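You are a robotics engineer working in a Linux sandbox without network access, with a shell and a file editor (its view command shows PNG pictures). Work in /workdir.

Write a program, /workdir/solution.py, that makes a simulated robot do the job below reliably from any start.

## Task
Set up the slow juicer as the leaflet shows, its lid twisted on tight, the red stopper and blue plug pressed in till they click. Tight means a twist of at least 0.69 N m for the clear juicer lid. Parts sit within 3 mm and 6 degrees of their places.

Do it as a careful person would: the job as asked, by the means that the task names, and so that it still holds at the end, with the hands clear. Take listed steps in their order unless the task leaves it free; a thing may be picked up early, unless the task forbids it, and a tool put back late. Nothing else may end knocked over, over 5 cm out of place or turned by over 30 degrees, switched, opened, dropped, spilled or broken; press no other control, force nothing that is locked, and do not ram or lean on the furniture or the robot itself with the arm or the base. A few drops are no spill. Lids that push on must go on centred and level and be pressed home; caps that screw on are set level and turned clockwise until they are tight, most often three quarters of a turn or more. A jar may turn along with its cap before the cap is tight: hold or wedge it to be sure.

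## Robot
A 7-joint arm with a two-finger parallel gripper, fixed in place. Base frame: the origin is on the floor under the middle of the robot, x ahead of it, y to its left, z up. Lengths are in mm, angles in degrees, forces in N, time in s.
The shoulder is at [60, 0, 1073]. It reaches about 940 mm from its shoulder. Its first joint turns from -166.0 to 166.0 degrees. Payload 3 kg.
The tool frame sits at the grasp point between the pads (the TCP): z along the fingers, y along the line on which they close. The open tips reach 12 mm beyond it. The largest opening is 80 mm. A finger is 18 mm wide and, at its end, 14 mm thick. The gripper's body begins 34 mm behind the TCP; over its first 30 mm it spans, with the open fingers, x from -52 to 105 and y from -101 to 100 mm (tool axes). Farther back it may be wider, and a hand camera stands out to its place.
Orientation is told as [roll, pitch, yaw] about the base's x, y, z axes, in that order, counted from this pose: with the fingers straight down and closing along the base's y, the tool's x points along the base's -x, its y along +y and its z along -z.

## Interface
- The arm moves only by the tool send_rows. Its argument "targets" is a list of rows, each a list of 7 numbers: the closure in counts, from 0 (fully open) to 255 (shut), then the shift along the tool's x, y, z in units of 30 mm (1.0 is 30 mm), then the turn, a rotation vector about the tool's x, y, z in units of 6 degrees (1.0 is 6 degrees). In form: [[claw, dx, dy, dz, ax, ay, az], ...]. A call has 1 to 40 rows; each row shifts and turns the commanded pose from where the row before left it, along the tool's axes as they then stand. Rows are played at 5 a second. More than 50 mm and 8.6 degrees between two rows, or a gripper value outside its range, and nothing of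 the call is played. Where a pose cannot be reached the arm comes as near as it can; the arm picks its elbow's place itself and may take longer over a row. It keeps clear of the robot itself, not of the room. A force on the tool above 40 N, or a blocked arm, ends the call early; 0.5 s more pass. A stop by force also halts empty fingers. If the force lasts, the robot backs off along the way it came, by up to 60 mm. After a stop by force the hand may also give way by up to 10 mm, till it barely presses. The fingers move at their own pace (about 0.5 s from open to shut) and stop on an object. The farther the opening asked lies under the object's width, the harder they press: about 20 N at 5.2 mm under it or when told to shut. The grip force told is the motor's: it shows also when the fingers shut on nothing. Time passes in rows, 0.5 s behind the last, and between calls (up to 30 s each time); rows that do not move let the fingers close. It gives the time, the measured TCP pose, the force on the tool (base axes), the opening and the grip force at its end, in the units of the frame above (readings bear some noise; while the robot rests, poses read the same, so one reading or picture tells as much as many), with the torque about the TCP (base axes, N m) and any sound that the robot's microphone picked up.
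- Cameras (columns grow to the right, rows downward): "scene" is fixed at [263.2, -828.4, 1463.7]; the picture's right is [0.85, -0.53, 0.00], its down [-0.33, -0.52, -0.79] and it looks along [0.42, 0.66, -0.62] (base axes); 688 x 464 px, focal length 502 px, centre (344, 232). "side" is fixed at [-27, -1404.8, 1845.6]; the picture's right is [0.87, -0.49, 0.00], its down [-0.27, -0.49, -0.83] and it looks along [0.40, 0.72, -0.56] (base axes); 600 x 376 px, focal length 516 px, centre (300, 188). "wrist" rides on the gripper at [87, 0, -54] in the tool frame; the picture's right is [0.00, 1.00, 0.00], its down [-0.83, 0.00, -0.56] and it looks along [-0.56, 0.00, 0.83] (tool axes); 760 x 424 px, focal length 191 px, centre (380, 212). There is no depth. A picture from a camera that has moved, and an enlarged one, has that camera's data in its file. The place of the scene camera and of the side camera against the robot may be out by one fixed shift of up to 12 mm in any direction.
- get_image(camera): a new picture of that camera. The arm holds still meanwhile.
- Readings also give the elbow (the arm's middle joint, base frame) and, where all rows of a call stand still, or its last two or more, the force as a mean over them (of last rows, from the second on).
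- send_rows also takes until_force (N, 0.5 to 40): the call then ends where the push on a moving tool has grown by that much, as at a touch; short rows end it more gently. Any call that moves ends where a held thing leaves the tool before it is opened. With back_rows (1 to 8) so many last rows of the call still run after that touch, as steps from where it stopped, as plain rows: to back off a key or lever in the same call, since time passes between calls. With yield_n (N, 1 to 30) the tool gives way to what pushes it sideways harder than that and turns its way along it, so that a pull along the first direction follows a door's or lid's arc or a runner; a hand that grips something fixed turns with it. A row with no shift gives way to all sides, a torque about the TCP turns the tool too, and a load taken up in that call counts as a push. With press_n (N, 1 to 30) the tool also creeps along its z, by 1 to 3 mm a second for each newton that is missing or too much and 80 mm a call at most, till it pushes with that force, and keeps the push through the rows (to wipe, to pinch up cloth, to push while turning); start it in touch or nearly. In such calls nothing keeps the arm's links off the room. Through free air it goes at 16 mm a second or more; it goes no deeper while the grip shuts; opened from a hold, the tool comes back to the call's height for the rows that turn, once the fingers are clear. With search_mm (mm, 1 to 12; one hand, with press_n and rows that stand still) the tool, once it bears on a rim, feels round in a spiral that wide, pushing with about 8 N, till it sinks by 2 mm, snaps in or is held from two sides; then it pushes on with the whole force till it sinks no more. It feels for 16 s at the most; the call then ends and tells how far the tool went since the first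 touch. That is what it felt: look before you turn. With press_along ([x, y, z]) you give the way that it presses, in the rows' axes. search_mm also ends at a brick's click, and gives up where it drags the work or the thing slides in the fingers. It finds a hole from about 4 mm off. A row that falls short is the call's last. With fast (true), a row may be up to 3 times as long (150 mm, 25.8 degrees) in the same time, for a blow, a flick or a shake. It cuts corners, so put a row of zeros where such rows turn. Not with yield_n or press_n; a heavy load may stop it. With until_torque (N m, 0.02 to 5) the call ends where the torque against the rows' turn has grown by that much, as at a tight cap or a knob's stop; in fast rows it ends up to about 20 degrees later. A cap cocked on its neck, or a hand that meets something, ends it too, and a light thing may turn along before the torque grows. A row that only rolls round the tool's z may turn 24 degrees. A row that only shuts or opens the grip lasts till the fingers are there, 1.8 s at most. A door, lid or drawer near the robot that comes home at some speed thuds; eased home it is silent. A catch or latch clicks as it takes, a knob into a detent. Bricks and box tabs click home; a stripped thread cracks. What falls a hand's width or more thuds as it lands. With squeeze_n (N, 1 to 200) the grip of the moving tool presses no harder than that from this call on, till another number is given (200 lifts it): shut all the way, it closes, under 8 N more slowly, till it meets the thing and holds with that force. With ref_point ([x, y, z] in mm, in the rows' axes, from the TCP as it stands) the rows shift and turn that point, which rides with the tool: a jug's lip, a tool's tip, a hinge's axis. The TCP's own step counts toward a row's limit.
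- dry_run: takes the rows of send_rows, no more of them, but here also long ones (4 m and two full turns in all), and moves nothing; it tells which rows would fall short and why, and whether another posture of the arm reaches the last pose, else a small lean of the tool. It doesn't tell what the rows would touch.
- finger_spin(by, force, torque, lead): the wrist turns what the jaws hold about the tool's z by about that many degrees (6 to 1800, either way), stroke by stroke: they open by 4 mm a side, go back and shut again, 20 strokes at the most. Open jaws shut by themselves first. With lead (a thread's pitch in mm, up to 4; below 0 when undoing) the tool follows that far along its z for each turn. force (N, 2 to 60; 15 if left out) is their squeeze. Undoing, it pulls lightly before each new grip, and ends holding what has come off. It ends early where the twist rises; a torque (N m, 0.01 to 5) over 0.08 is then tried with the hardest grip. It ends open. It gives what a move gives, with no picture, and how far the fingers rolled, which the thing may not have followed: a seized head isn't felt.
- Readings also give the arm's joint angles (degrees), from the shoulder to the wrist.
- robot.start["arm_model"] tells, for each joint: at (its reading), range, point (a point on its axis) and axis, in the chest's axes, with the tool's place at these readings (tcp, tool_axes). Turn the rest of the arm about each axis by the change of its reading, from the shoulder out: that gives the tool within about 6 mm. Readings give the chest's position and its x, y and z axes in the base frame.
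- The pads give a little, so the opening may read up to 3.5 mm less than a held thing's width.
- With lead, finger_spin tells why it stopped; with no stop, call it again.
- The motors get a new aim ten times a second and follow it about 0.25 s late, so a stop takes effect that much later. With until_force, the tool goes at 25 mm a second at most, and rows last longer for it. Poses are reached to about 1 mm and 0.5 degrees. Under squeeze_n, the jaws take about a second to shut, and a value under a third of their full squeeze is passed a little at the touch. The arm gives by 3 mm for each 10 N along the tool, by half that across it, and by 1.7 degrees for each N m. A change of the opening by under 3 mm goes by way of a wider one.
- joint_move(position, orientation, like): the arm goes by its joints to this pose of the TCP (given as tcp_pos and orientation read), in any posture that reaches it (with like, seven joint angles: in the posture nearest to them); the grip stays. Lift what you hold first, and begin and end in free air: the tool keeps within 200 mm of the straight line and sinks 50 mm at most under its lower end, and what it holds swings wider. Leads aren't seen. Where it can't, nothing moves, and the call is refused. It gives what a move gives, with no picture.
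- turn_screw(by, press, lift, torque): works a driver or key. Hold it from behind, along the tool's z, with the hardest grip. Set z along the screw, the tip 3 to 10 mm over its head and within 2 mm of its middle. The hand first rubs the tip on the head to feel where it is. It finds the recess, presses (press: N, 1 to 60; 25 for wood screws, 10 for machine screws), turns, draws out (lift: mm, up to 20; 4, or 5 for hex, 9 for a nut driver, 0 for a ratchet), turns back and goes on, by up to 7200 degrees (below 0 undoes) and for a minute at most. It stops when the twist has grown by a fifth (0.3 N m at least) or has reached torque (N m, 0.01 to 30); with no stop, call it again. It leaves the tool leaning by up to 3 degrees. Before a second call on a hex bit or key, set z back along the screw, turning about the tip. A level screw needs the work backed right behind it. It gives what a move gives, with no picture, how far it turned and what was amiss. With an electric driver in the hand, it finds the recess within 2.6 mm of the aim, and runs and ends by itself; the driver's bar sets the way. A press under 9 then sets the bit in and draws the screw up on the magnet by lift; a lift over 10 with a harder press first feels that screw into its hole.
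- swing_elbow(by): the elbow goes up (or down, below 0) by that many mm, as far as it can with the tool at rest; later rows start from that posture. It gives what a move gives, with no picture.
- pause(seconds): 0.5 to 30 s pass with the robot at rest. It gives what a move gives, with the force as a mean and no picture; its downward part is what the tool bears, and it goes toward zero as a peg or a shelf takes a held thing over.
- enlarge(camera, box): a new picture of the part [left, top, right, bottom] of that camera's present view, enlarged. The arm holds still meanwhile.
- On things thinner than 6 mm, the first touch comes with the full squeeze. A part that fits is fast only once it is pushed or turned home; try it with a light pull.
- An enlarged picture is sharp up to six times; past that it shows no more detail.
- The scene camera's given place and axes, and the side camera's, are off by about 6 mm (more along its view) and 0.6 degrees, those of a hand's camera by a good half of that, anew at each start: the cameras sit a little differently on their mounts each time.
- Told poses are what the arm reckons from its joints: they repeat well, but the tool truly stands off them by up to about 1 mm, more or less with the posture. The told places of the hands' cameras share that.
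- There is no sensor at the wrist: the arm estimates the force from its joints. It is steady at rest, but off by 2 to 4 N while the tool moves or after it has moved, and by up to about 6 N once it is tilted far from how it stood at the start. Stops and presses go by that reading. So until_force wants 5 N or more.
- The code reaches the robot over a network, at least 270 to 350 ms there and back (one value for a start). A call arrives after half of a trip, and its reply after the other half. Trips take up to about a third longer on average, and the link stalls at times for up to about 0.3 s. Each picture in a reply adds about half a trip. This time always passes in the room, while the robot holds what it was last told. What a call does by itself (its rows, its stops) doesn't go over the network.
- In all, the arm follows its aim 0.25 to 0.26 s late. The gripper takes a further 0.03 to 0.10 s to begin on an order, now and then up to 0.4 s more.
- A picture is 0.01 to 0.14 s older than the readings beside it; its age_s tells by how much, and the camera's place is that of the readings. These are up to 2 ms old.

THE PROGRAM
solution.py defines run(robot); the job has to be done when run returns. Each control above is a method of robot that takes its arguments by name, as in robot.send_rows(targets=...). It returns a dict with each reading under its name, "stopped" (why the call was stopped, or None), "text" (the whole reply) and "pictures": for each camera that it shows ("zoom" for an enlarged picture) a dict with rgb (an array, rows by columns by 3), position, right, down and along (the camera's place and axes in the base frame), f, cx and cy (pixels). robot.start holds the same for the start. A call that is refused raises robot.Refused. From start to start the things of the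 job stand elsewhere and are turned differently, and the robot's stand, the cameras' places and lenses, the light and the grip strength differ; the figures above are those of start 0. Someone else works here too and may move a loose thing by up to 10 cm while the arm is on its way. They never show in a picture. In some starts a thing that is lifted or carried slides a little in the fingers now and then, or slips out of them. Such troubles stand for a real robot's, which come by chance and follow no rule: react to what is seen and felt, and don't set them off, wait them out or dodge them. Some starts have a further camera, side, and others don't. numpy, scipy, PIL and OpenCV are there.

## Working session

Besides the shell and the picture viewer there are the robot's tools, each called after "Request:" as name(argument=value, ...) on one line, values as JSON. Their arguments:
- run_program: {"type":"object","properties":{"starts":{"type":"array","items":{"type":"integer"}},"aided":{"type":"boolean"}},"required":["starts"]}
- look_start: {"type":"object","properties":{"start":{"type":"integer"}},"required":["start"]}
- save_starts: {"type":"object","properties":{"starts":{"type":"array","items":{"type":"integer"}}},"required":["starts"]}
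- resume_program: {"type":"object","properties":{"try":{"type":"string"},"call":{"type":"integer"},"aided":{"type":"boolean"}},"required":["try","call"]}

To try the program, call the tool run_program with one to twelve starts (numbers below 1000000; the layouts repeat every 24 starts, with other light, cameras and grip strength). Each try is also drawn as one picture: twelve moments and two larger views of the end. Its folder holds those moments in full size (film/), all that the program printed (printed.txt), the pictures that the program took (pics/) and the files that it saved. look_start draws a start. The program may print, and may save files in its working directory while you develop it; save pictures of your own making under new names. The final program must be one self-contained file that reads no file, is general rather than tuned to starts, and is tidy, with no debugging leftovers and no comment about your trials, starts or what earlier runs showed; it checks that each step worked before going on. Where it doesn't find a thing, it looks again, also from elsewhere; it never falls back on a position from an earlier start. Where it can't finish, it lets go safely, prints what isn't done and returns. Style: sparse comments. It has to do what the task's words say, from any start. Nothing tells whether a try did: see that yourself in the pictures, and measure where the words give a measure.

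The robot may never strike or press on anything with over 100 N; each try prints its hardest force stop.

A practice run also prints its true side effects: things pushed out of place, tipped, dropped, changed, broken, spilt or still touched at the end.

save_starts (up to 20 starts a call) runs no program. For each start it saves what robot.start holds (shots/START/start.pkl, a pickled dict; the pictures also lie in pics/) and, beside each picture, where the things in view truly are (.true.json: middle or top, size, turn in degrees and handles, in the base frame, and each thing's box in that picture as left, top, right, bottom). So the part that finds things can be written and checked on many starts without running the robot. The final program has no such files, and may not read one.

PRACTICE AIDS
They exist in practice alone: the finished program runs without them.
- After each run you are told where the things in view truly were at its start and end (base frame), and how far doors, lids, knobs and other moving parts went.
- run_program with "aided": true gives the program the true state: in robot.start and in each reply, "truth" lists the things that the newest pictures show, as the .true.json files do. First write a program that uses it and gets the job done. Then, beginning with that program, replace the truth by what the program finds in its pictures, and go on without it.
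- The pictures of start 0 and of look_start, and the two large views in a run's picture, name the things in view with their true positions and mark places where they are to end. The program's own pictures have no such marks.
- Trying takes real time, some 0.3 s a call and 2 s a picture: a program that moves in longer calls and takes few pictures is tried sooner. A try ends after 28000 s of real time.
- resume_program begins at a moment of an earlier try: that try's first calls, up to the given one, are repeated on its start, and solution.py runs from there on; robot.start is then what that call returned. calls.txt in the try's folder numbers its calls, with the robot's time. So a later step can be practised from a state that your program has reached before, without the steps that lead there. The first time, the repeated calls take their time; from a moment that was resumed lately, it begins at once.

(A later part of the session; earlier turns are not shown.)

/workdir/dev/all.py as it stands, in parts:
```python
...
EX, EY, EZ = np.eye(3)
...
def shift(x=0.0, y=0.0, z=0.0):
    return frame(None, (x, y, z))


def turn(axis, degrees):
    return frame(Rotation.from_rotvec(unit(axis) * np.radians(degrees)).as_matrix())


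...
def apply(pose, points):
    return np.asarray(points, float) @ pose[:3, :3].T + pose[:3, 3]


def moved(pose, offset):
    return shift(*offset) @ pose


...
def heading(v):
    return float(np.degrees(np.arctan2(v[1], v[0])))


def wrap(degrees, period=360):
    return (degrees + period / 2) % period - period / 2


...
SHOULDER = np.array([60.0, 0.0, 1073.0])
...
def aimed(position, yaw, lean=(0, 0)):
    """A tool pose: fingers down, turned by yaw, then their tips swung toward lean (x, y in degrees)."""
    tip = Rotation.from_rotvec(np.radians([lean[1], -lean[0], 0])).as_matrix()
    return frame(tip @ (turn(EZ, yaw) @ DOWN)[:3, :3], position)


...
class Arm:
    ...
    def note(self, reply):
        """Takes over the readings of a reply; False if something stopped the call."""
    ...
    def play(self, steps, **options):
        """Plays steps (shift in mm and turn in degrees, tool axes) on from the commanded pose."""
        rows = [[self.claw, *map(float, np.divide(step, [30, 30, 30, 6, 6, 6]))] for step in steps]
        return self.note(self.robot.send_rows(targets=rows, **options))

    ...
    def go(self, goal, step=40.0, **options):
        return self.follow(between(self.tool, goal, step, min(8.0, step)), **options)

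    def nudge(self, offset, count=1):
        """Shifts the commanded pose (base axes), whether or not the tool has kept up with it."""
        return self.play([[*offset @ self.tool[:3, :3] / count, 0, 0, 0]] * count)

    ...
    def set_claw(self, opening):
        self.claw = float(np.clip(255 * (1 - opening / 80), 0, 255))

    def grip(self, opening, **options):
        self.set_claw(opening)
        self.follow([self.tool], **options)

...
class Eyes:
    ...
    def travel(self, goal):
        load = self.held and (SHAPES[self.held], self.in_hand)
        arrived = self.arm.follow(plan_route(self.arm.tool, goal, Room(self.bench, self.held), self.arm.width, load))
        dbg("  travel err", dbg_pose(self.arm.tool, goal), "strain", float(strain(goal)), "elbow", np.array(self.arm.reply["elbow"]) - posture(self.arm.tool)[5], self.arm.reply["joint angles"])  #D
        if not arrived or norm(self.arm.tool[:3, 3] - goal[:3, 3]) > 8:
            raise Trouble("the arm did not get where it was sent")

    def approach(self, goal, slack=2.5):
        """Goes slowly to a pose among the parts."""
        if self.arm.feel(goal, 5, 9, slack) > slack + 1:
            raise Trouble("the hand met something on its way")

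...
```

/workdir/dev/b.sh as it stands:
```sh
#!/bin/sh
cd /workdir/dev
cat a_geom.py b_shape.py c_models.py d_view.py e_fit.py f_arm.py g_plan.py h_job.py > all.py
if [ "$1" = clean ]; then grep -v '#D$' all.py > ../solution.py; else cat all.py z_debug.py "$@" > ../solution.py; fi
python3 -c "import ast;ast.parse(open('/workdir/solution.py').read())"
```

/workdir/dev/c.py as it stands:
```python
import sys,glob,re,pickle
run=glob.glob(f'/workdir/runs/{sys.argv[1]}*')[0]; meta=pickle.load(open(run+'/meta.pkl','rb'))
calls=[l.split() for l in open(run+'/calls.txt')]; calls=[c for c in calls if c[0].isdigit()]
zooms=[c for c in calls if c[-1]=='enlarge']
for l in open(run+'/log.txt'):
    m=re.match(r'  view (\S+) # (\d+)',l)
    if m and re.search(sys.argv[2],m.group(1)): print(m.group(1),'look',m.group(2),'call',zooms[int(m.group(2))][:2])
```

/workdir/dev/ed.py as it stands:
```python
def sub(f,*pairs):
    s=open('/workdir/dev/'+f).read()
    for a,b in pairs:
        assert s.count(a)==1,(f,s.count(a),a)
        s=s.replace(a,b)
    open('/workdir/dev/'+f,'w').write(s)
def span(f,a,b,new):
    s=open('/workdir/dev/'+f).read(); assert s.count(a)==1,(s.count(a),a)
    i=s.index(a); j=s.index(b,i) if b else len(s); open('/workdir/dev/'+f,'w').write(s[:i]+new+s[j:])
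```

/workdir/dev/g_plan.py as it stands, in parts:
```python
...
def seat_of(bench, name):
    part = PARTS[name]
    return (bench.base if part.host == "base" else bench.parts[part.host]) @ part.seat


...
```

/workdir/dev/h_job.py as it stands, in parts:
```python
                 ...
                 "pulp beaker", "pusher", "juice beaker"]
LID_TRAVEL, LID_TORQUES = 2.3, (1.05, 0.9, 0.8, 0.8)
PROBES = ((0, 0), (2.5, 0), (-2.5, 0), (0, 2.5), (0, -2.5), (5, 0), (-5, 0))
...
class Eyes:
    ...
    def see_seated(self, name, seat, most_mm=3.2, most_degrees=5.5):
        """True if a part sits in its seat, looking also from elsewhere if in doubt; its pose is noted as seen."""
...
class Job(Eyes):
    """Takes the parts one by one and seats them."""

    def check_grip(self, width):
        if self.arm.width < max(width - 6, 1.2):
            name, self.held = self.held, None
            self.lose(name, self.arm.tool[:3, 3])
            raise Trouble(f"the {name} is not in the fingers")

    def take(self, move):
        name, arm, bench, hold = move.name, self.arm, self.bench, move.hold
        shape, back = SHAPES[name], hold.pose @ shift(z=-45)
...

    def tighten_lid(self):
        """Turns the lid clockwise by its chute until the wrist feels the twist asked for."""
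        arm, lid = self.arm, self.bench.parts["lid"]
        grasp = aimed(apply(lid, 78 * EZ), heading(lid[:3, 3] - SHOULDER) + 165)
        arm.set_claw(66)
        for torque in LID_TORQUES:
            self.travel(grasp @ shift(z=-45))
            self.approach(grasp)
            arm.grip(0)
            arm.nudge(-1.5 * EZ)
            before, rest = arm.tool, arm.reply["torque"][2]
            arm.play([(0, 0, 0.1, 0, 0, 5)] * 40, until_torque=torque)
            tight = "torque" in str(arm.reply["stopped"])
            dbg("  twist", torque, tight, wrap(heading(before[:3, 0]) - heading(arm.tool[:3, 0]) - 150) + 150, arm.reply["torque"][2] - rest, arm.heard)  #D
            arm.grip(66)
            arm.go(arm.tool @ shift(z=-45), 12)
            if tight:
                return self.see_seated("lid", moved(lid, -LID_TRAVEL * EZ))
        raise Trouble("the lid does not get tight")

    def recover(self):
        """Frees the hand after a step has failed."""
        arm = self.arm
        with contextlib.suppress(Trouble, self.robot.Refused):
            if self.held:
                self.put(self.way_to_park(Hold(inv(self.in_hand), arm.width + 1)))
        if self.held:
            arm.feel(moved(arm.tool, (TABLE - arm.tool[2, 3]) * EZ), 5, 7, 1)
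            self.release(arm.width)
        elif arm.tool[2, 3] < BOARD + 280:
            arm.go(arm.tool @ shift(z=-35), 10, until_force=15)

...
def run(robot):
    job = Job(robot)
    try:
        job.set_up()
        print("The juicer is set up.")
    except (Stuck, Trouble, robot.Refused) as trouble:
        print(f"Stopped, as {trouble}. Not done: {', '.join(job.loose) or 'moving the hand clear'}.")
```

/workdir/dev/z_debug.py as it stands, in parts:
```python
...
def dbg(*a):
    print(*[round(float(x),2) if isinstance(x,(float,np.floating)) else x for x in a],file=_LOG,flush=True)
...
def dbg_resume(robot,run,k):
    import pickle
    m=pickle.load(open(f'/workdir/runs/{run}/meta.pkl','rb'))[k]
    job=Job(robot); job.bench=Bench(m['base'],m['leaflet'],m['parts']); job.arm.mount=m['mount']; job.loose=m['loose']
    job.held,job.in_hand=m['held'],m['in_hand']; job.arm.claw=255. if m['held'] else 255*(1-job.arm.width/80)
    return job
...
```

View /workdir/runs/028_start18/film.png

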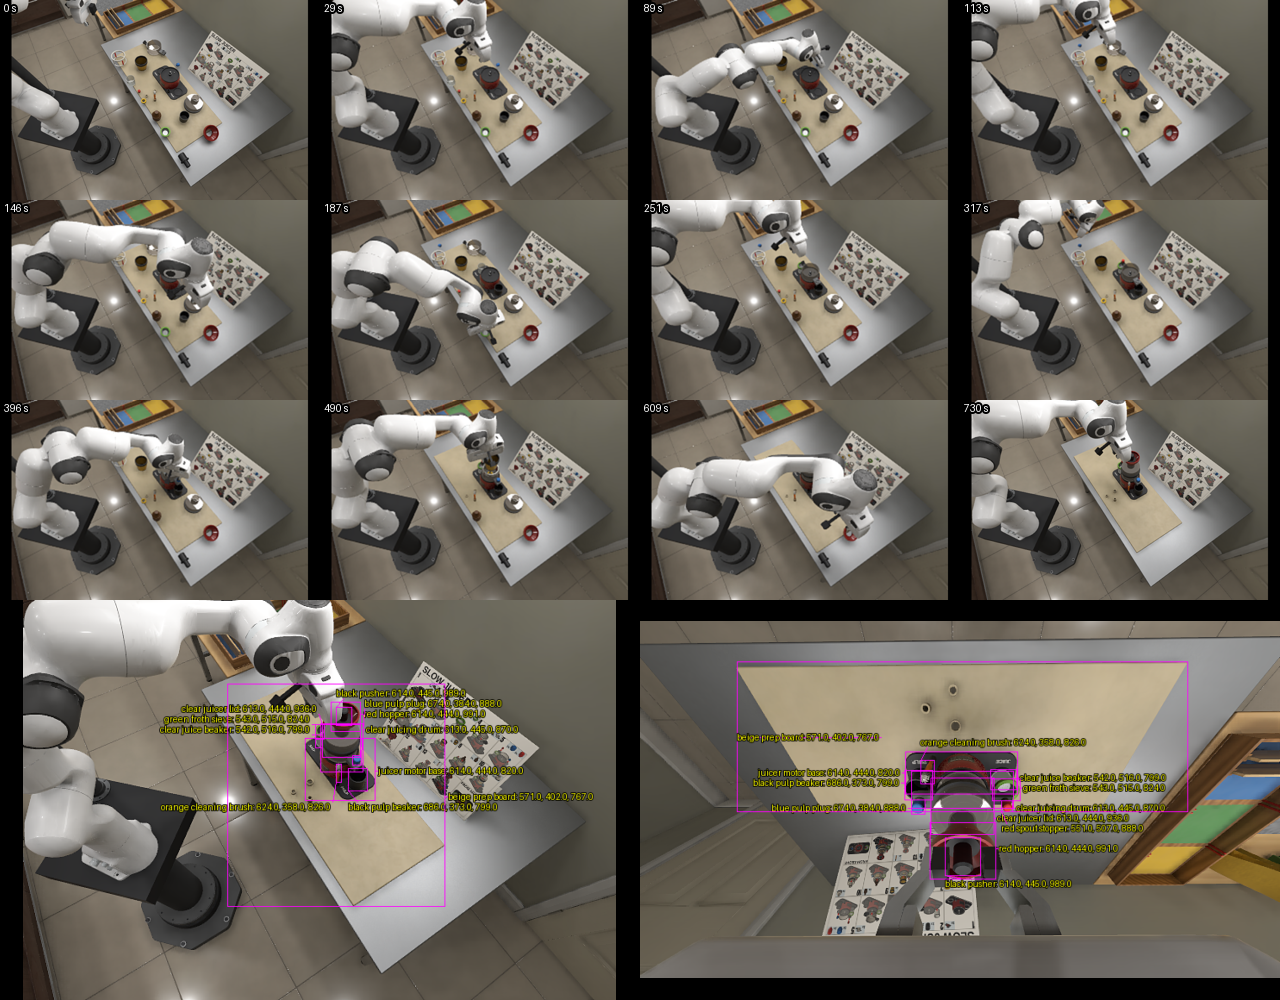

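```bash
cd /workdir && python3 dev/c.py 028_start0 lid; python3 dev/s.py 028_start0 -v 585 720 -r | cut -c1-200 | head -90
```

```text
v051_lid look 74 call ['240', '532.9']
v052_lid look 75 call ['242', '536.2']
v053_lid_hover look 76 call ['248', '549.4']
v054_lid_seated look 77 call ['254', '562.1']
v055_lid look 79 call ['288', '684.1']
v056_lid look 80 call ['290', '687.5']
v057_lid_hover look 81 call ['296', '696.7']
v058_lid_seated look 82 call ['302', '710.0']
v059_lid_again look 83 call ['304', '712.5']
v060_lid_seated look 84 call ['326', '788.9']
. 585.6 p [747.0, -68.2, 964.0] F [0.7, 3.8, 2.4] w 46.4 17.2 |
twist 1.05 False 199.8 0.13
. 587.5 p [746.9, -68.2, 963.9] F [1.2, 0.8, -1.5] w 66.4 0.1 | 
. 589.1 p [747.0, -69.1, 1007.6] F [-0.8, -1.5, 0.0] w 66.4 0.0 |
. 595.7 p [747.4, -68.7, 1013.6] F [0.1, -0.9, 1.6] w 66.4 0.1 |
travel err d=[-0.3 -0.6 -0.3] tilt=0.3 yaw=0.0 strain 0.0 elbow [ -1.6 -21.1 -0.7] [-15.6, 28.7, 12.3, 87.5, -6.7, 64.7, -161.0]
. 598.5 p [747.3, -69.5, 968.0] F [-2.6, -0.8, 0.9] w 66.4 0.0 |
. 600.3 p [747.1, -68.7, 968.3] F [0.2, -1.1, -0.2] w 47.5 20.0 | 
. 601.3 p [747.1, -68.7, 968.3] F [-0.5, -1.2, 2.1] w 47.5 20.6 |
. 614.6 p [746.8, -67.9, 964.4] F [1.3, 2.5, 5.1] w 46.4 17.4 |
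twist 0.9 False 199.4 0.28
. 616.3 p [746.7, -67.9, 964.2] F [0.5, -0.2, -1.0] w 66.4 0.0 | 
. 617.9 p [746.9, -69.3, 1007.5] F [-2.8, -0.2, -0.5] w 66.4 0.1 |
. 624.4 p [747.0, -69.9, 1013.7] F [-0.9, -1.5, -0.5] w 66.4 0.1 |
travel err d=[-0.3 0.7 -0.4] tilt=0.1 yaw=0.1 strain 0.0 elbow [ -1.3 -12.7 -0.7] [-12.0, 28.1, 7.6, 87.9, -4.1, 64.2, -162.5]
. 627.3 p [747.5, -68.3, 968.1] F [-0.3, 0.8, 2.1] w 66.4 0.0 |
. 629.0 p [747.3, -68.8, 968.3] F [-0.4, -0.9, 0.6] w 47.5 20.3 | 
. 630.1 p [747.3, -68.8, 968.3] F [-0.8, -0.2, 2.6] w 47.5 19.9 |
. 642.5 p [747.9, -69.1, 964.1] F [-0.2, -1.2, 2.2] w 46.4 17.8 |
twist 0.8 False 199.7 0.16
. 643.8 p [747.3, -68.1, 962.4] F [-1.6, -0.7, -1.4] w 66.4 0.0 | 
. 645.4 p [746.9, -68.5, 1007.5] F [-1.4, -1.3, -2.5] w 66.4 0.0 |
. 651.9 p [747.4, -68.3, 1013.1] F [-1.9, 0.4, 0.9] w 66.4 0.1 |
travel err d=[-0.4 -1. 0.2] tilt=0.2 yaw=-0.2 strain 0.0 elbow [-0.6 -4.1 0.2] [-7.6, 27.9, 2.3, 88.1, -1.0, 63.9, -164.5]
. 654.6 p [746.6, -69.4, 967.9] F [0.0, -2.0, -0.5] w 66.4 0.1 |
. 656.3 p [747.1, -68.7, 968.5] F [-0.8, -0.2, -1.1] w 47.5 19.6 | 
. 657.4 p [747.1, -68.7, 968.5] F [-1.5, -0.5, 1.1] w 47.5 20.0 |
. 671.4 p [746.7, -68.3, 964.6] F [0.5, 0.8, 4.5] w 46.4 17.4 |
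twist 0.8 False 199.5 0.05
. 673.1 p [746.6, -68.3, 964.4] F [-0.7, -0.4, 0.2] w 66.4 0.1 | 
. 674.8 p [746.6, -69.0, 1007.6] F [0.7, -0.1, 0.7] w 66.4 0.1 |
TROUBLE the lid does not get tight t 674.8
. 677.0 p [746.7, -69.3, 1043.2] F [-3.0, -0.1, -0.2] w 66.4 0.0 |
. 679.5 p [648.3, -68.2, 1091.5] F [-2.2, -0.7, -0.1] w 66.4 0.1 |
travel err d=[-0.2 1.1 0.5] tilt=0.1 yaw=-0.1 strain 0.0 elbow [ 2.1 15.7 0.2] [18.7, 7.6, -26.5, 106.8, 3.6, 66.5, -9.1]
. 681.3 p [648.3, -67.8, 1091.9] F [-1.5, 0.0, 0.5] w 66.4 0.1 |
MOVE lid True 0.82 0.0 66 t 681.3
. 683.7 p [748.3, -69.9, 1059.8] F [-1.0, -0.8, -0.1] w 66.4 0.0 |
travel err d=[-1. -0.2 -0.5] tilt=0.1 yaw=-0.3 strain 0.0 elbow [-0.1 1.8 0.4] [-5.0, 26.4, -1.1, 83.5, 0.6, 70.1, 12.4]
confirm lid [1.3] [0.9] d=[ 0.2 -0.2 -1.5] tilt=0.1 yaw=-0.0
view v055_lid # 79
. 687.1 p [746.9, -68.3, 1017.0] F [-0.5, -1.1, 0.3] w 66.4 0.1 |
confirm lid [1.2 1.4] [0.9 0.9] d=[ 0.3 0.1 -0.4] tilt=0.1 yaw=0.0
view v056_lid # 80
. 689.0 p [747.7, -69.2, 1007.5] F [-1.2, -0.9, 0.5] w 66.4 0.0 |
. 691.4 p [747.6, -68.6, 972.2] F [0.3, -0.4, 0.3] w 66.4 0.0 |
grasp err d=[-0.1 0.4 0.2] tilt=0.2 yaw=-0.0
. 693.2 p [747.5, -69.0, 971.7] F [-0.7, 0.3, 1.4] w 47.5 20.1 | 
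. 694.7 p [747.1, -68.8, 1006.6] F [-1.2, -0.7, -6.6] w 47.5 20.2 |
. 696.4 p [748.8, -69.3, 1038.0] F [-1.6, -0.3, -7.4] w 47.5 20.2 |
travel err d=[-0.7 0.5 -0.9] tilt=0.3 yaw=0.0 strain 0.0 elbow [ 0. 1.6 -0. ] [-4.7, 27.2, -1.3, 85.4, 0.6, 67.4, 12.8]
in hand 0.3 0.31 [1.] tool [ 0.1 -0.2 -0.2] d=[0. 0.2 0.2] tilt=0.2 yaw=-0.0
host 0.12 [0.2] d=[-0.1 0.1 0. ] tilt=0.0 yaw=-0.0
view v057_lid_hover # 81
. 698.6 p [748.9, -69.4, 1037.5] F [-0.7, -0.5, -7.8] w 47.5 20.1 | 
. 699.8 p [748.2, -69.0, 1027.0] F [-2.3, 0.0, -6.7] w 47.5 19.4 |
. 706.7 p [748.2, -68.9, 974.0] F [-1.7, -2.5, -5.4] w 47.5 19.7 | stopped in row 29: force
down (0, 0) d=[0.6 0.1 0.1] tilt=0.2 yaw=0.1
. 708.0 p [748.4, -68.9, 975.5] F [-2.6, -0.9, -1.6] w 56.4 0.0 | 
. 709.6 p [748.3, -69.3, 1019.7] F [-0.6, 0.8, -1.7] w 56.4 0.1 |
seated lid 1.17 [0.9] d=[ 0.9 0.4 -2.1] tilt=0.1 yaw=-0.0
view v058_lid_seated # 82
. 712.1 p [647.4, -69.0, 1092.3] F [-1.2, -0.8, 0.3] w 56.4 0.1 |
travel err d=[ 0.7 0.3 -0.3] tilt=0.3 yaw=-0.2 strain 0.0 elbow [-0. -0.1 -0.8] [-6.8, 6.6, 0.1, 107.1, 0.2, 66.2, -6.9]
seated again lid [1.3 1.4] d=[ 1.1 0.4 -2. ] tilt=0.1 yaw=-0.0
view v059_lid_again # 83
. 719.1 p [747.6, -70.3, 1012.9] F [-1.9, -0.5, -0.3] w 66.4 0.1 |
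travel err d=[1.2 1. 0.4] tilt=0.0 yaw=0.1 strain 0.0 elbow [ -2.4 -25.5 -2. ] [-17.7, 28.9, 14.7, 87.6, -7.8, 64.6, -160.5]
```

```bash
cd /workdir/dev && cat > x1.py <<'E'
def lid_truth(robot):
    r=robot.get_image(camera='scene'); T=r['truth']
    T=T['things'] if isinstance(T,dict) and 'things' in T else T
    if isinstance(T,dict): T=[t for v in T.values() for t in (v['things'] if isinstance(v,dict) else v)]
    l=[t for t in T if 'lid' in t['name']][0]; d=[t for t in T if 'drum' in t['name']]
    return l['yaw'],l['centre'],d and d[0]['yaw']
def run(robot):
    job=dbg_resume(robot,'028_start0',77); arm=job.arm; bench=job.bench
    lid=seat_of(bench,'lid'); bench.parts['lid']=lid
    grasp = aimed(apply(lid, 78 * EZ), heading(lid[:3, 3] - SHOULDER) + 165)
    arm.set_claw(66); job.travel(grasp @ shift(z=-45)); job.approach(grasp); arm.grip(0); arm.nudge(-1.5*EZ)
    b=arm.tool
    def show(tag): dbg(tag,round(wrap(heading(b[:3,0])-heading(arm.tool[:3,0])-150)+150,1),'T',arm.reply['torque'][2],'w',arm.width,arm.reply['gripper_force'],lid_truth(robot),arm.heard)
    show('start')
    arm.grip(36); show('ask 36'); arm.grip(20); show('ask 20'); arm.grip(0,squeeze_n=60); show('squeeze 60'); arm.grip(0,squeeze_n=200); show('squeeze 200')
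    arm.grip(66); arm.grip(0); show('again')
    for k,a in enumerate([30,30,10,10]+[4]*14):
        n=int(np.ceil(a/5)); arm.play([(0,0,0.02*a/n,0,0,a/n)]*n); show('STEP')
    arm.grip(66); arm.go(moved(b,-2*EZ)); arm.grip(0); show('regrip')
    r=robot.finger_spin(by=60,force=60,torque=1.0); arm.note(r); dbg(r['text']); show('spin')
E
./b.sh x1.py
```

```text
(no output)
```

Request:
resume_program(try="028_start0", call=254, aided=true)

```text
start 0: the program ran to its end; ended at 632 s after 58 calls; force stops 0; side effects: none; picture: runs/029_start0/film.png
truly, at the start (base frame, mm): clear juice beaker middle [593.0, 52.0, 791.0], turned -90.0 degrees; black pulp beaker middle [660.0, -509.0, 786.0], turned 139.0 degrees; green froth sieve middle [555.0, -488.0, 776.0], turned 4.0 degrees; clear juicing drum middle [818.0, 229.0, 790.0], turned 156.0 degrees; yellow shaft seal middle [634.0, -36.0, 768.0], turned 158.0 degrees; white wiper frame middle [609.0, 342.0, 794.0], turned -111.0 degrees; gold strainer basket middle [572.0, 180.0, 800.0], turned 136.0 degrees; brown auger middle [589.0, -216.0, 805.0], turned -163.0 degrees; red hopper middle [777.0, -459.0, 783.0], turned -60.0 degrees; black pusher middle [598.0, -371.0, 801.0], turned 12.0 degrees; orange cleaning brush middle [588.0, -140.0, 818.0], turned -90.0 degrees; clear juicer lid middle [751.0, -285.0, 810.0], turned -4.0 degrees; red spout stopper middle [502.0, 41.0, 762.0], turned 159.0 degrees; blue pulp plug middle [552.0, -101.0, 774.0], turned 124.0 degrees
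truly, at the end (base frame, mm): clear juice beaker middle [748.0, 31.0, 799.0], turned 119.0 degrees; black pulp beaker middle [748.0, -172.0, 799.0], turned -103.0 degrees; green froth sieve middle [748.0, 32.0, 824.0], turned 44.0 degrees; clear juicing drum middle [748.0, -68.0, 870.0], turned -93.0 degrees; yellow shaft seal middle [748.0, -70.0, 854.0], turned -87.0 degrees; white wiper frame middle [748.0, -71.0, 880.0], turned -94.0 degrees; gold strainer basket middle [748.0, -71.0, 886.0], turned -46.0 degrees; brown auger middle [748.0, -70.0, 903.0], turned -29.0 degrees; red hopper middle [777.0, -459.0, 783.0], turned -60.0 degrees; black pusher middle [598.0, -371.0, 801.0], turned 12.0 degrees; orange cleaning brush middle [588.0, -140.0, 818.0], turned -90.0 degrees; clear juicer lid middle [748.0, -69.0, 936.0], turned 123.0 degrees; red spout stopper middle [753.0, 18.0, 888.0], turned -104.0 degrees; blue pulp plug middle [744.0, -155.0, 888.0], turned 131.0 degrees; juicer motor base middle [748.0, -70.0, 820.0], turned -90.0 degrees; beige prep board middle [688.0, -70.0, 767.0], turned -90.0 degrees
```

```bash
cd /workdir && grep -v "^    \." runs/029*/log.txt | cut -c1-260
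```

```text
  travel err d=[-0.3 -0.7 -0.7] tilt=0.1 yaw=0.1 strain 0.0 elbow [ -2.1 -28.   -2.1] [-18.9, 29.0, 16.4, 87.6, -8.7, 64.6, -159.9]
start 0.0 T 0.02 w 47.8 20.2 (-143.0, [748.0, -70.0, 938.0], -89.0) 
ask 36 0.0 T 0.01 w 47.8 19.7 (-143.0, [748.0, -70.0, 938.0], -89.0) 
ask 20 0.0 T 0.03 w 47.8 19.5 (-143.0, [748.0, -70.0, 938.0], -89.0) 
squeeze 60 0.0 T 0.02 w 47.8 19.7 (-143.0, [748.0, -70.0, 938.0], -89.0) 
squeeze 200 0.0 T 0.02 w 47.8 19.6 (-143.0, [748.0, -70.0, 938.0], -89.0) 
again 0.0 T 0.01 w 47.8 19.9 (-143.0, [748.0, -70.0, 938.0], -89.0) 
STEP 29.9 T 0.01 w 47.8 20.5 (-173.0, [748.0, -71.0, 937.0], -91.0) 
STEP 59.9 T -0.03 w 47.8 19.9 (157.0, [748.0, -71.0, 937.0], -91.0) 
STEP 69.5 T 0.21 w 47.8 19.9 (147.0, [748.0, -70.0, 937.0], -92.0) 
STEP 79.1 T 0.38 w 47.8 20.3 (139.0, [748.0, -70.0, 937.0], -93.0) 
STEP 82.8 T 0.46 w 47.8 20.1 (135.0, [748.0, -70.0, 937.0], -93.0) 
STEP 87.3 T 0.38 w 47.8 19.4 (135.0, [748.0, -70.0, 936.0], -93.0) 
STEP 91.1 T 0.35 w 47.5 19.7 (135.0, [748.0, -69.0, 936.0], -93.0) 
STEP 95.3 T 0.25 w 47.0 18.2 (135.0, [748.0, -69.0, 936.0], -93.0) 
STEP 99.2 T 0.25 w 46.2 17.4 (135.0, [748.0, -69.0, 936.0], -93.0) 
STEP 102.6 T 0.57 w 46.2 17.9 (132.0, [748.0, -69.0, 936.0], -93.0) 
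STEP 106.5 T 0.58 w 46.7 18.3 (130.0, [748.0, -69.0, 936.0], -93.0) 
STEP 110.6 T 0.44 w 47.0 18.9 (127.0, [748.0, -69.0, 936.0], -93.0) 
STEP 114.7 T 0.5 w 47.5 19.3 (127.0, [748.0, -69.0, 936.0], -93.0) 
STEP 118.9 T 0.49 w 47.8 19.8 (127.0, [748.0, -69.0, 936.0], -93.0) 
STEP 122.6 T 0.51 w 47.8 19.5 (126.0, [748.0, -69.0, 936.0], -93.0) 
STEP 127.0 T 0.4 w 47.8 20.3 (127.0, [748.0, -69.0, 936.0], -93.0) 
STEP 131.4 T 0.21 w 47.2 19.1 (127.0, [748.0, -69.0, 936.0], -93.0) 
STEP 135.6 T 0.11 w 46.7 17.8 (127.0, [748.0, -69.0, 936.0], -93.0) 
regrip 0.0 T -0.02 w 47.8 19.9 (127.0, [748.0, -70.0, 936.0], -92.0) 
t: 631.2
tcp_pos: [748.6, -68.3, 965.6]
orientation: [-0.2, 0.1, 98.9]
ft_force: [-0.8, -0.8, -0.3]
mean force: [-1.61, -0.68, -0.01]
torque: [0.0, -0.17, -0.04]
grip_width: 72.6
gripper_force: 0.2
joint angles: [-14.5, 31.2, 10.7, 90.6, -6.6, 58.6, -100.8]
elbow: [289.0, -42.9, 1300.9]
chest position: [0.2, 0.1, 1072.9]
chest axes: [[1.0, 0.0, 0.0], [0.0, 1.0, 0.0], [0.0, 0.0, 1.0]]
fingers rolled: 60.0
strokes: 1
spin 60.2 T -0.04 w 72.6 0.2 (123.0, [748.0, -69.0, 936.0], -93.0) 
```

```bash
cd /workdir/dev && cat > x1.py <<'E'
def lid_truth(robot):
    r=robot.get_image(camera='scene'); T=r['truth']
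    T=T['things'] if isinstance(T,dict) and 'things' in T else T
    if isinstance(T,dict): T=[t for v in T.values() for t in (v['things'] if isinstance(v,dict) else v)]
    l=[t for t in T if 'lid' in t['name']][0]; d=[t for t in T if 'drum' in t['name']]
    return l['yaw'],l['centre'],d and d[0]['yaw']
def run(robot):
    job=dbg_resume(robot,'028_start0',77); arm=job.arm; bench=job.bench
    lid=seat_of(bench,'lid'); bench.parts['lid']=lid
    grasp = aimed(apply(lid, 78 * EZ), heading(lid[:3, 3] - SHOULDER) + 165)
    arm.set_claw(66); job.travel(grasp @ shift(z=-45)); job.approach(grasp)
    b=arm.tool
    def show(tag,truth=True): dbg(tag,round(wrap(heading(b[:3,0])-heading(arm.tool[:3,0])-150)+150,1),'T',arm.reply['torque'][2],'w',arm.width,arm.reply['gripper_force'],truth and lid_truth(robot),arm.heard,str(arm.reply['stopped'])[:40])
    for sp in (5,24):
        for th in (0.1,0.2,0.35):
            arm.play([(0,0,0,0,0,sp)]*(48//sp),until_torque=th); show(f'air {sp} {th}',False); arm.go(b)
    arm.grip(0); arm.nudge(-1.5*EZ); show('start')
    arm.play([(0,0,0.1,0,0,5)]*20); show('slow100')
    def regrip(a):
        arm.grip(66); arm.go(moved(b,-2*EZ)@turn(EZ,a)); arm.grip(0)
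    for sp in (5,12,24):
        for a in (0,15):
            for th in (0.7,0.85,1.0,1.2,1.5):
                regrip(a); w=arm.width
                arm.play([(0,0,0,0,0,sp)]*(72//sp),until_torque=th); hit='torque' in str(arm.reply['stopped']); show(f'sp {sp} a {a} w0 {w} th {th}')
                if not hit: break
E
./b.sh x1.py
```

```text
(no output)
```

Request:
resume_program(try="028_start0", call=254, aided=true)

```text
start 0: the program ran to its end; ended at 698 s after 74 calls; force stops 0; side effects: juicer lid is still touched; picture: runs/030_start0/film.png
truly, at the start (base frame, mm): clear juice beaker middle [593.0, 52.0, 791.0], turned -90.0 degrees; black pulp beaker middle [660.0, -509.0, 786.0], turned 139.0 degrees; green froth sieve middle [555.0, -488.0, 776.0], turned 4.0 degrees; clear juicing drum middle [818.0, 229.0, 790.0], turned 156.0 degrees; yellow shaft seal middle [634.0, -36.0, 768.0], turned 158.0 degrees; white wiper frame middle [609.0, 342.0, 794.0], turned -111.0 degrees; gold strainer basket middle [572.0, 180.0, 800.0], turned 136.0 degrees; brown auger middle [589.0, -216.0, 805.0], turned -163.0 degrees; red hopper middle [777.0, -459.0, 783.0], turned -60.0 degrees; black pusher middle [598.0, -371.0, 801.0], turned 12.0 degrees; orange cleaning brush middle [588.0, -140.0, 818.0], turned -90.0 degrees; clear juicer lid middle [751.0, -285.0, 810.0], turned -4.0 degrees; red spout stopper middle [502.0, 41.0, 762.0], turned 159.0 degrees; blue pulp plug middle [552.0, -101.0, 774.0], turned 124.0 degrees
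truly, at the end (base frame, mm): clear juice beaker middle [748.0, 31.0, 799.0], turned 119.0 degrees; black pulp beaker middle [748.0, -172.0, 799.0], turned -103.0 degrees; green froth sieve middle [748.0, 32.0, 824.0], turned 44.0 degrees; clear juicing drum middle [748.0, -68.0, 870.0], turned -93.0 degrees; red hopper middle [777.0, -459.0, 783.0], turned -60.0 degrees; black pusher middle [598.0, -371.0, 801.0], turned 12.0 degrees; orange cleaning brush middle [588.0, -140.0, 818.0], turned -90.0 degrees; clear juicer lid middle [748.0, -69.0, 936.0], turned 123.0 degrees; red spout stopper middle [753.0, 19.0, 888.0], turned -104.0 degrees; blue pulp plug middle [743.0, -155.0, 888.0], turned 131.0 degrees; juicer motor base middle [748.0, -70.0, 820.0], turned -90.0 degrees; beige prep board middle [688.0, -70.0, 767.0], turned -90.0 degrees; juicer leaflet middle [1024.0, -318.0, 883.0], turned -79.0 degrees
```

```bash
cd /workdir && grep -v "^    \." runs/030*/log.txt | cut -c1-260
```

```text
  travel err d=[ 0.1 -0.2 -1.1] tilt=0.2 yaw=-0.1 strain 0.0 elbow [ -2.1 -27.9  -2.3] [-19.0, 29.0, 16.4, 87.6, -8.7, 64.6, -160.2]
air 5 0.1 45.0 T 0.02 w 65.6 0.0 False  None
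air 5 0.2 45.2 T -0.06 w 65.6 0.0 False  None
air 5 0.35 44.9 T -0.08 w 65.6 0.1 False  None
air 24 0.1 48.1 T -0.03 w 65.6 0.0 False  None
air 24 0.2 48.4 T -0.06 w 65.6 0.1 False  None
air 24 0.35 47.9 T 0.0 w 65.6 0.1 False  None
start -0.4 T -0.04 w 47.8 19.9 (-143.0, [748.0, -70.0, 938.0], -89.0)  None
slow100 99.3 T 0.17 w 46.7 18.1 (132.0, [748.0, -69.0, 936.0], -93.0)  None
sp 5 a 0 w0 47.8 th 0.7 69.3 T 0.39 w 47.8 19.9 (125.0, [748.0, -69.0, 936.0], -93.0)  None
sp 5 a 15 w0 46.7 th 0.7 24.9 T -0.04 w 47.5 20.2 (127.0, [748.0, -70.0, 936.0], -89.0)  stopped in row 4: the torque grew by the
sp 5 a 15 w0 46.7 th 0.85 83.5 T 0.74 w 46.7 20.2 (123.0, [748.0, -69.0, 936.0], -93.0)  None
sp 12 a 0 w0 47.5 th 0.7 8.6 T -0.42 w 47.0 18.2 (132.0, [748.0, -71.0, 936.0], -87.0)  stopped in row 3: the torque grew by the
sp 12 a 0 w0 47.8 th 0.85 71.7 T 0.17 w 47.5 19.7 (123.0, [748.0, -69.0, 936.0], -93.0)  None
sp 12 a 15 w0 47.0 th 0.7 58.7 T -0.22 w 47.8 20.1 (129.0, [748.0, -71.0, 936.0], -87.0)  stopped in row 5: the torque grew by the
sp 12 a 15 w0 46.2 th 0.85 85.9 T 0.55 w 47.0 19.8 (123.0, [748.0, -69.0, 936.0], -93.0)  None
sp 24 a 0 w0 47.5 th 0.7 56.7 T -0.13 w 47.8 19.9 (127.0, [748.0, -70.0, 936.0], -89.0)  stopped in row 3: the torque grew by the
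sp 24 a 0 w0 47.8 th 0.85 71.4 T 0.16 w 47.5 20.0 (123.0, [748.0, -69.0, 936.0], -93.0)  None
sp 24 a 15 w0 47.2 th 0.7 30.4 T -0.28 w 47.8 20.4 (134.0, [748.0, -71.0, 936.0], -87.0)  stopped in row 2: the torque grew by the
sp 24 a 15 w0 47.0 th 0.85 86.0 T 0.49 w 47.0 20.1 (123.0, [748.0, -69.0, 936.0], -93.0)  None
```

```bash
cd /workdir/dev && python3 - <<'E'
from ed import *
span('h_job.py','    def tighten_lid(self):','    def recover(','''    def tighten_lid(self):
        """Turns the lid clockwise by its chute until the wrist feels the twist asked for; True if it then sits well."""
        arm, lid = self.arm, self.bench.parts["lid"]
        grasp = aimed(apply(lid, 78 * EZ), heading(lid[:3, 3] - SHOULDER) + 165)
        arm.set_claw(66)
        self.travel(grasp @ shift(z=-45))
        self.approach(grasp)
        for stroke in range(8):
            step = 10 if stroke else 5
            arm.go(grasp @ turn(EZ, 11 * stroke % 30))
            arm.grip(0, squeeze_n=30)
            arm.nudge(-1.5 * EZ)
            before = arm.tool  #D
            arm.play([(0, 0, 0.02 * step, 0, 0, step)] * (140 // step), until_torque=LID_TORQUE)
            self.lid_tight = "torque" in str(arm.reply["stopped"])
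            dbg("  twist", stroke, self.lid_tight, wrap(heading(before[:3, 0]) - heading(arm.tool[:3, 0]) - 150) + 150, arm.heard)  #D
            if self.lid_tight:
                # The hand turns back a little at a stop, so the stroke ends with the pads sliding clockwise.
                arm.play([(0, 0, 0, 0, 0, 10)] * 6)
            arm.grip(66, squeeze_n=200)
            if self.lid_tight:
                break
        arm.go(arm.tool @ shift(z=-45), 12)
        return self.see_seated("lid", moved(lid, -LID_TRAVEL * EZ))

''')
sub('h_job.py',("LID_TRAVEL, LID_TORQUES = 2.3, (1.05, 0.9, 0.8, 0.8)","LID_TRAVEL, LID_TORQUE = 2.3, 0.72"),
('''    """Takes the parts one by one and seats them."""
''','''    """Takes the parts one by one and seats them."""
    lid_tight = False
'''),
('''        print("The juicer is set up.")
''','''        print("The juicer is set up." if job.lid_tight else "Not done: the lid did not get tight; all else is set up.")
'''))
E
cat > x1.py <<'E'
def lid_truth(robot):
    r=robot.get_image(camera='scene'); T=r['truth']
    T=T['things'] if isinstance(T,dict) and 'things' in T else T
    if isinstance(T,dict): T=[t for v in T.values() for t in (v['things'] if isinstance(v,dict) else v)]
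    l=[t for t in T if 'lid' in t['name']][0]; d=[t for t in T if 'drum' in t['name']]
    return l['yaw'],l['centre'],d and d[0]['yaw']
def run(robot):
    job=dbg_resume(robot,'028_start0',77); arm=job.arm; bench=job.bench
    lid=seat_of(bench,'lid'); bench.parts['lid']=lid
    dbg(lid_truth(robot)); dbg(job.tighten_lid()); dbg(lid_truth(robot))
E
./b.sh x1.py
```

```text
(no output)
```

Request:
resume_program(try="028_start0", call=254, aided=true)

```text
start 0: the program ran to its end; ended at 600 s after 17 calls; force stops 0; side effects: none; picture: runs/031_start0/film.png
truly, at the start (base frame, mm): clear juice beaker middle [593.0, 52.0, 791.0], turned -90.0 degrees; black pulp beaker middle [660.0, -509.0, 786.0], turned 139.0 degrees; green froth sieve middle [555.0, -488.0, 776.0], turned 4.0 degrees; clear juicing drum middle [818.0, 229.0, 790.0], turned 156.0 degrees; yellow shaft seal middle [634.0, -36.0, 768.0], turned 158.0 degrees; white wiper frame middle [609.0, 342.0, 794.0], turned -111.0 degrees; gold strainer basket middle [572.0, 180.0, 800.0], turned 136.0 degrees; brown auger middle [589.0, -216.0, 805.0], turned -163.0 degrees; red hopper middle [777.0, -459.0, 783.0], turned -60.0 degrees; black pusher middle [598.0, -371.0, 801.0], turned 12.0 degrees; orange cleaning brush middle [588.0, -140.0, 818.0], turned -90.0 degrees; clear juicer lid middle [751.0, -285.0, 810.0], turned -4.0 degrees; red spout stopper middle [502.0, 41.0, 762.0], turned 159.0 degrees; blue pulp plug middle [552.0, -101.0, 774.0], turned 124.0 degrees
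truly, at the end (base frame, mm): clear juice beaker middle [748.0, 31.0, 799.0], turned 119.0 degrees; black pulp beaker middle [748.0, -172.0, 799.0], turned -103.0 degrees; green froth sieve middle [748.0, 32.0, 824.0], turned 44.0 degrees; clear juicing drum middle [748.0, -68.0, 870.0], turned -93.0 degrees; red hopper middle [777.0, -459.0, 783.0], turned -60.0 degrees; black pusher middle [598.0, -371.0, 801.0], turned 12.0 degrees; orange cleaning brush middle [588.0, -140.0, 818.0], turned -90.0 degrees; clear juicer lid middle [748.0, -69.0, 936.0], turned 123.0 degrees; blue pulp plug middle [744.0, -155.0, 888.0], turned 131.0 degrees; juicer motor base middle [748.0, -70.0, 820.0], turned -90.0 degrees; beige prep board middle [688.0, -70.0, 767.0], turned -90.0 degrees; juicer leaflet middle [1024.0, -318.0, 883.0], turned -79.0 degrees
```

```bash
cd /workdir && cut -c1-200 runs/031*/log.txt; cd dev; sed -i "s/'028_start0',77/'023_start12',79/" x1.py; ./b.sh x1.py
```

```text
    . 562.1 p [747.7, -69.0, 1019.0] F [-3.0, 0.1, -0.7] T [-0.03, -0.26, -0.12] w 55.6 0.0 | 2.13 times; it has an f, cx and cy of its own
(-143.0, [748.0, -70.0, 938.0], -89.0)
    . 568.8 p [748.3, -69.2, 1013.2] F [-1.2, 0.6, 0.2] T [-0.12, -0.12, -0.01] w 65.6 0.0 | 
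  travel err d=[ 0.3 -0.4  0.1] tilt=0.2 yaw=0.1 strain 0.0 elbow [ -2.4 -27.8  -2. ] [-19.0, 29.0, 16.3, 87.7, -8.7, 64.4, -159.9]
    . 571.5 p [747.8, -69.7, 968.5] F [-2.4, -1.1, -0.3] T [0.17, -0.22, 0.06] w 65.6 0.2 | 
    . 572.5 p [747.8, -70.0, 967.6] F [-0.6, 1.1, 0.7] T [-0.08, -0.07, 0.04] w 65.6 0.0 | 
    . 574.2 p [747.9, -69.6, 968.0] F [-0.3, 0.4, 0.2] T [0.04, -0.04, 0.03] w 47.8 19.6 | mean force: [-0.53, 0.55, 0.5]
    . 575.3 p [747.9, -69.6, 968.0] F [-0.7, -0.3, 2.3] T [0.09, -0.02, 0.04] w 47.8 19.7 | 
    . 583.7 p [747.8, -69.0, 964.9] F [0.5, 0.0, 3.8] T [0.07, -0.06, 0.67] w 46.4 17.3 | 
  twist 0 False 138.8 
    . 585.6 p [747.8, -69.0, 964.8] F [0.5, -1.7, -1.1] T [0.12, -0.06, -0.01] w 66.4 0.0 | mean force: [0.01, -2.21, -0.61]
    . 589.6 p [747.6, -70.1, 967.2] F [-2.1, -1.6, 0.2] T [0.18, -0.31, -0.13] w 66.4 0.1 | 
    . 591.4 p [747.7, -69.3, 966.8] F [-2.3, -1.2, 0.3] T [0.2, -0.37, -0.07] w 47.0 20.3 | mean force: [-2.27, -0.89, 0.27]
    . 592.5 p [747.7, -69.3, 966.8] F [-2.7, -1.2, 2.0] T [0.18, -0.35, -0.09] w 47.0 19.8 | 
    . 593.9 p [747.7, -69.7, 966.4] F [-0.2, -2.0, 2.0] T [0.2, 0.0, 0.07] w 47.8 20.5 | stopped in row 3: the torque grew by the amount asked; the commanded pose is now the measured one
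  twist 1 True 15.8 
    . 596.0 p [748.1, -67.9, 966.8] F [-0.9, 0.1, 2.7] T [-0.01, 0.03, 0.62] w 47.2 20.2 | 
    . 597.2 p [747.5, -68.8, 965.5] F [-3.3, -1.6, 1.0] T [0.19, -0.37, 0.01] w 66.2 0.1 | mean force: [-1.88, -0.81, 1.23]
    . 598.9 p [747.8, -69.2, 1011.5] F [-1.0, -0.9, -0.3] T [0.13, -0.01, -0.14] w 66.2 0.1 | 
  seated lid 1.32 [0.9] d=[ 0.2 -0.4  0.5] tilt=0.1 yaw=0.0
  view v000_lid_seated # 0
True
(123.0, [748.0, -69.0, 936.0], -93.0)
```

Request:
resume_program(try="023_start12", call=285, aided=true)

```text
start 12: the program ran to its end; ended at 667 s after 12 calls; force stops 0; side effects: none; picture: runs/032_start12/film.png
truly, at the start (base frame, mm): clear juice beaker middle [337.0, 460.0, 791.0], turned -32.0 degrees; black pulp beaker middle [648.0, 213.0, 791.0], turned -33.0 degrees; green froth sieve middle [582.0, 159.0, 776.0], turned 58.0 degrees; clear juicing drum middle [438.0, 792.0, 788.0], turned 174.0 degrees; yellow shaft seal middle [366.0, 356.0, 764.0], turned -174.0 degrees; white wiper frame middle [222.0, 703.0, 794.0], turned -60.0 degrees; gold strainer basket middle [305.0, 572.0, 800.0], turned -128.0 degrees; brown auger middle [496.0, 260.0, 805.0], turned -152.0 degrees; red hopper middle [911.0, 161.0, 771.0], turned -168.0 degrees; black pusher middle [758.0, -13.0, 789.0], turned -65.0 degrees; orange cleaning brush middle [515.0, 317.0, 818.0], turned -45.0 degrees; clear juicer lid middle [761.0, 339.0, 810.0], turned -45.0 degrees; red spout stopper middle [754.0, 222.0, 774.0], turned -25.0 degrees; blue pulp plug middle [486.0, 416.0, 774.0], turned 112.0 degrees
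truly, at the end (base frame, mm): clear juice beaker middle [507.0, 551.0, 799.0], turned 142.0 degrees; black pulp beaker middle [651.0, 408.0, 799.0], turned -89.0 degrees; green froth sieve middle [507.0, 551.0, 824.0], turned -123.0 degrees; clear juicing drum middle [577.0, 481.0, 870.0], turned -48.0 degrees; brown auger middle [579.0, 480.0, 903.0], turned -47.0 degrees; red hopper middle [911.0, 161.0, 771.0], turned -168.0 degrees; black pusher middle [758.0, -13.0, 789.0], turned -65.0 degrees; orange cleaning brush middle [515.0, 317.0, 818.0], turned -45.0 degrees; clear juicer lid middle [578.0, 480.0, 936.0], turned -167.0 degrees; red spout stopper middle [519.0, 545.0, 888.0], turned 32.0 degrees; blue pulp plug middle [635.0, 416.0, 888.0], turned 168.0 degrees; juicer motor base middle [578.0, 479.0, 820.0], turned -45.0 degrees; beige prep board middle [536.0, 437.0, 767.0], turned -45.0 degrees; juicer leaflet middle [904.0, 531.0, 883.0], turned -48.0 degrees
```

```bash
cd /workdir && cut -c1-200 runs/032*/log.txt
```

```text
    . 644.6 p [571.4, 483.4, 1016.8] F [-0.9, 1.1, -1.5] T [-0.19, -0.2, -0.22] w 56.1 0.0 | 2.33 times; it has an f, cx and cy of its own
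(-74.0, [579.0, 480.0, 938.0], -45.0)
    . 648.1 p [577.9, 480.3, 1012.8] F [-1.3, 1.1, -1.2] T [-0.23, -0.03, -0.02] w 66.0 0.1 | 
  travel err d=[0.4 0.3 0.5] tilt=0.3 yaw=-0.0 strain 0.0 elbow [ 36.  -36.8  -7.2] [21.2, 34.1, 28.5, 82.7, -17.2, 67.3, -155.7]
    . 650.7 p [576.8, 479.9, 969.1] F [-2.2, -0.9, 0.2] T [0.15, -0.26, 0.19] w 66.0 0.0 | 
    . 651.8 p [578.4, 480.6, 968.8] F [-0.8, 0.0, 0.5] T [-0.05, -0.16, -0.03] w 66.0 0.1 | 
    . 654.0 p [578.3, 480.6, 968.8] F [-0.6, -0.3, -1.2] T [0.02, -0.1, -0.1] w 46.9 26.4 | mean force: [-0.65, -0.4, -0.78]
    . 655.0 p [578.3, 480.6, 968.8] F [-1.5, -0.8, 2.5] T [0.03, -0.08, -0.13] w 46.9 25.8 | 
    . 659.8 p [577.5, 480.7, 966.9] F [-1.8, -2.0, 0.4] T [0.25, -0.15, 0.01] w 46.6 26.2 | stopped in row 18: the torque grew by the amount asked; the commanded pose is now the measured one
  twist 0 True 86.3 
    . 662.4 p [578.0, 481.6, 967.9] F [1.1, 2.4, 1.5] T [-0.07, -0.2, 0.32] w 46.9 24.0 | 
    . 663.6 p [577.7, 480.9, 966.7] F [-2.1, -0.2, -0.5] T [-0.01, -0.27, -0.03] w 66.0 0.0 | mean force: [-0.9, 0.58, 0.03]
    . 665.3 p [577.6, 480.9, 1011.8] F [-1.5, 0.3, 0.2] T [0.2, -0.02, -0.12] w 66.0 0.1 | 
  seated lid 1.31 [0.8] d=[ 0.  -0.3 -0.4] tilt=0.1 yaw=0.0
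  view v000_lid_seated # 0
True
(-167.0, [578.0, 480.0, 936.0], -48.0)
```

```bash
cd /workdir/dev && python3 - <<'E'
from ed import *
sub('h_job.py',("LID_TRAVEL, LID_TORQUE = 2.3, 0.72","LID_TRAVEL, LID_TORQUES = 2.3, (0.85,) * 3 + (0.72,) * 5"),
("        for stroke in range(8):\n","        for stroke, torque in enumerate(LID_TORQUES):\n"),
("until_torque=LID_TORQUE)","until_torque=torque)"),("squeeze_n=30","squeeze_n=40"))
E
python3 s.py 028_start18 -v 330 420 | cut -c1-180
```

```text
travel err d=[-1.5 0.3 -1.3] tilt=0.3 yaw=0.1 strain 0.16 elbow [-9. 25. -2.2] [28.9, 42.9, -12.3, 86.9, 75.2, 73.2, -125.6]
in hand 0.66 0.66 [1.] tool [-0.2 -0. 0.2] d=[ 0.3 -0. 0.1] tilt=0.1 yaw=-0.0
host 0.41 [0.9] d=[-0.2 0.6 0. ] tilt=0.0 yaw=-0.0
view v033_plug_hover # 45
set in d=[-0.9 -1.6 6.1] tilt=0.2 yaw=-0.3
seated plug 1.34 [0.8] d=[ 0.4 -1.6 0.3] tilt=16.4 yaw=1.1
view v034_plug_seated # 46
travel err d=[-0.1 -0.5 -0.9] tilt=0.4 yaw=0.1 strain 0.0 elbow [-17.9 40.2 -4.4] [56.8, 18.6, -36.0, 94.6, 11.3, 70.2, -26.1]
seated again plug [1.5 1.5] d=[-0.8 -2.1 0.4] tilt=17.2 yaw=2.3
view v035_plug_again # 47
travel err d=[0.4 0.3 0.8] tilt=0.1 yaw=0.1 strain 0.0 elbow [ 0.5 -0.5 -0.2] [28.8, 13.1, 1.2, 98.4, -0.2, 68.7, -14.6]
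MOVE plug True 1.89 0.0 42 t 352.8
travel err d=[-1. 0.8 -1. ] tilt=0.1 yaw=-0.4 strain 0.0 elbow [-0.3 -0.2 -0.4] [29.6, 25.3, 0.2, 99.9, 13.5, 40.5, 23.6]
confirm plug [1.4] [1.] d=[ 0.7 0.4 -0.1] tilt=0.4 yaw=-0.0
view v036_plug # 49
confirm plug [1.4 1.5] [1. 1.] d=[-0.1 0.2 0.5] tilt=0.0 yaw=0.0
view v037_plug # 50
grasp err d=[0.4 0.4 0.2] tilt=0.1 yaw=-0.0
travel err d=[ 2.7 -0.1 -1.5] tilt=0.7 yaw=0.7 strain 0.0 elbow [ 21.5 -34.6 -5. ] [17.2, 41.1, 19.3, 81.8, -15.0, 58.9, -95.3]
in hand 0.71 0.72 [1.] tool [ 0.1 -0. -0.2] d=[0. 0.1 0.2] tilt=0.1 yaw=-0.0
host 0.32 [0.3] d=[ 0.2 -0.3 -0. ] tilt=0.0 yaw=0.1
view v038_plug_hover # 51
set in d=[-0.1 0.8 5.9] tilt=0.2 yaw=0.3
seated plug 1.35 [1.] d=[-0.5 1. 2.3] tilt=0.2 yaw=-0.0
view v039_plug_seated # 52
travel err d=[-0.5 -0.1 -0.5] tilt=0.1 yaw=0.0 strain 0.0 elbow [ 12.4 -17.1 -0.8] [25.9, 33.5, 10.2, 91.2, -6.8, 56.0, -43.7]
click 17 1.5 [1.5 0.8 1.7]
click 24 snap 0.0 [ 0.5 -0.3 3.9]
seated drum 1.14 [0.8] d=[ 0.2 0.7 -0.1] tilt=0.1 yaw=-0.0
view v040_drum_seated # 53
travel err d=[-0.4 0.2 0.4] tilt=0.3 yaw=0.3 strain 0.0 elbow [ 3.9 -6.3 0.3] [26.4, 11.4, 8.6, 100.7, -1.7, 68.2, -9.0]
MOVE seal True 4.88 0.0 52 t 402.4
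travel err d=[-0.7 -0.9 -0.6] tilt=0.2 yaw=-0.0 strain 0.19 elbow [ 2.1 -3.3 0.1] [23.6, 5.3, 7.9, 138.4, -1.6, 36.4, -22.0]
confirm seal [1.4] [1.] d=[1.5 0.4 0. ] tilt=0.2 yaw=-0.0
view v041_seal # 55
confirm seal [1.4 1.6] [1. 1.] d=[-0.2 0. -0. ] tilt=0.0 yaw=-0.0
view v042_seal # 56
grasp err d=[ 0.8 -0.4 0.7] tilt=0.1 yaw=-0.3
```

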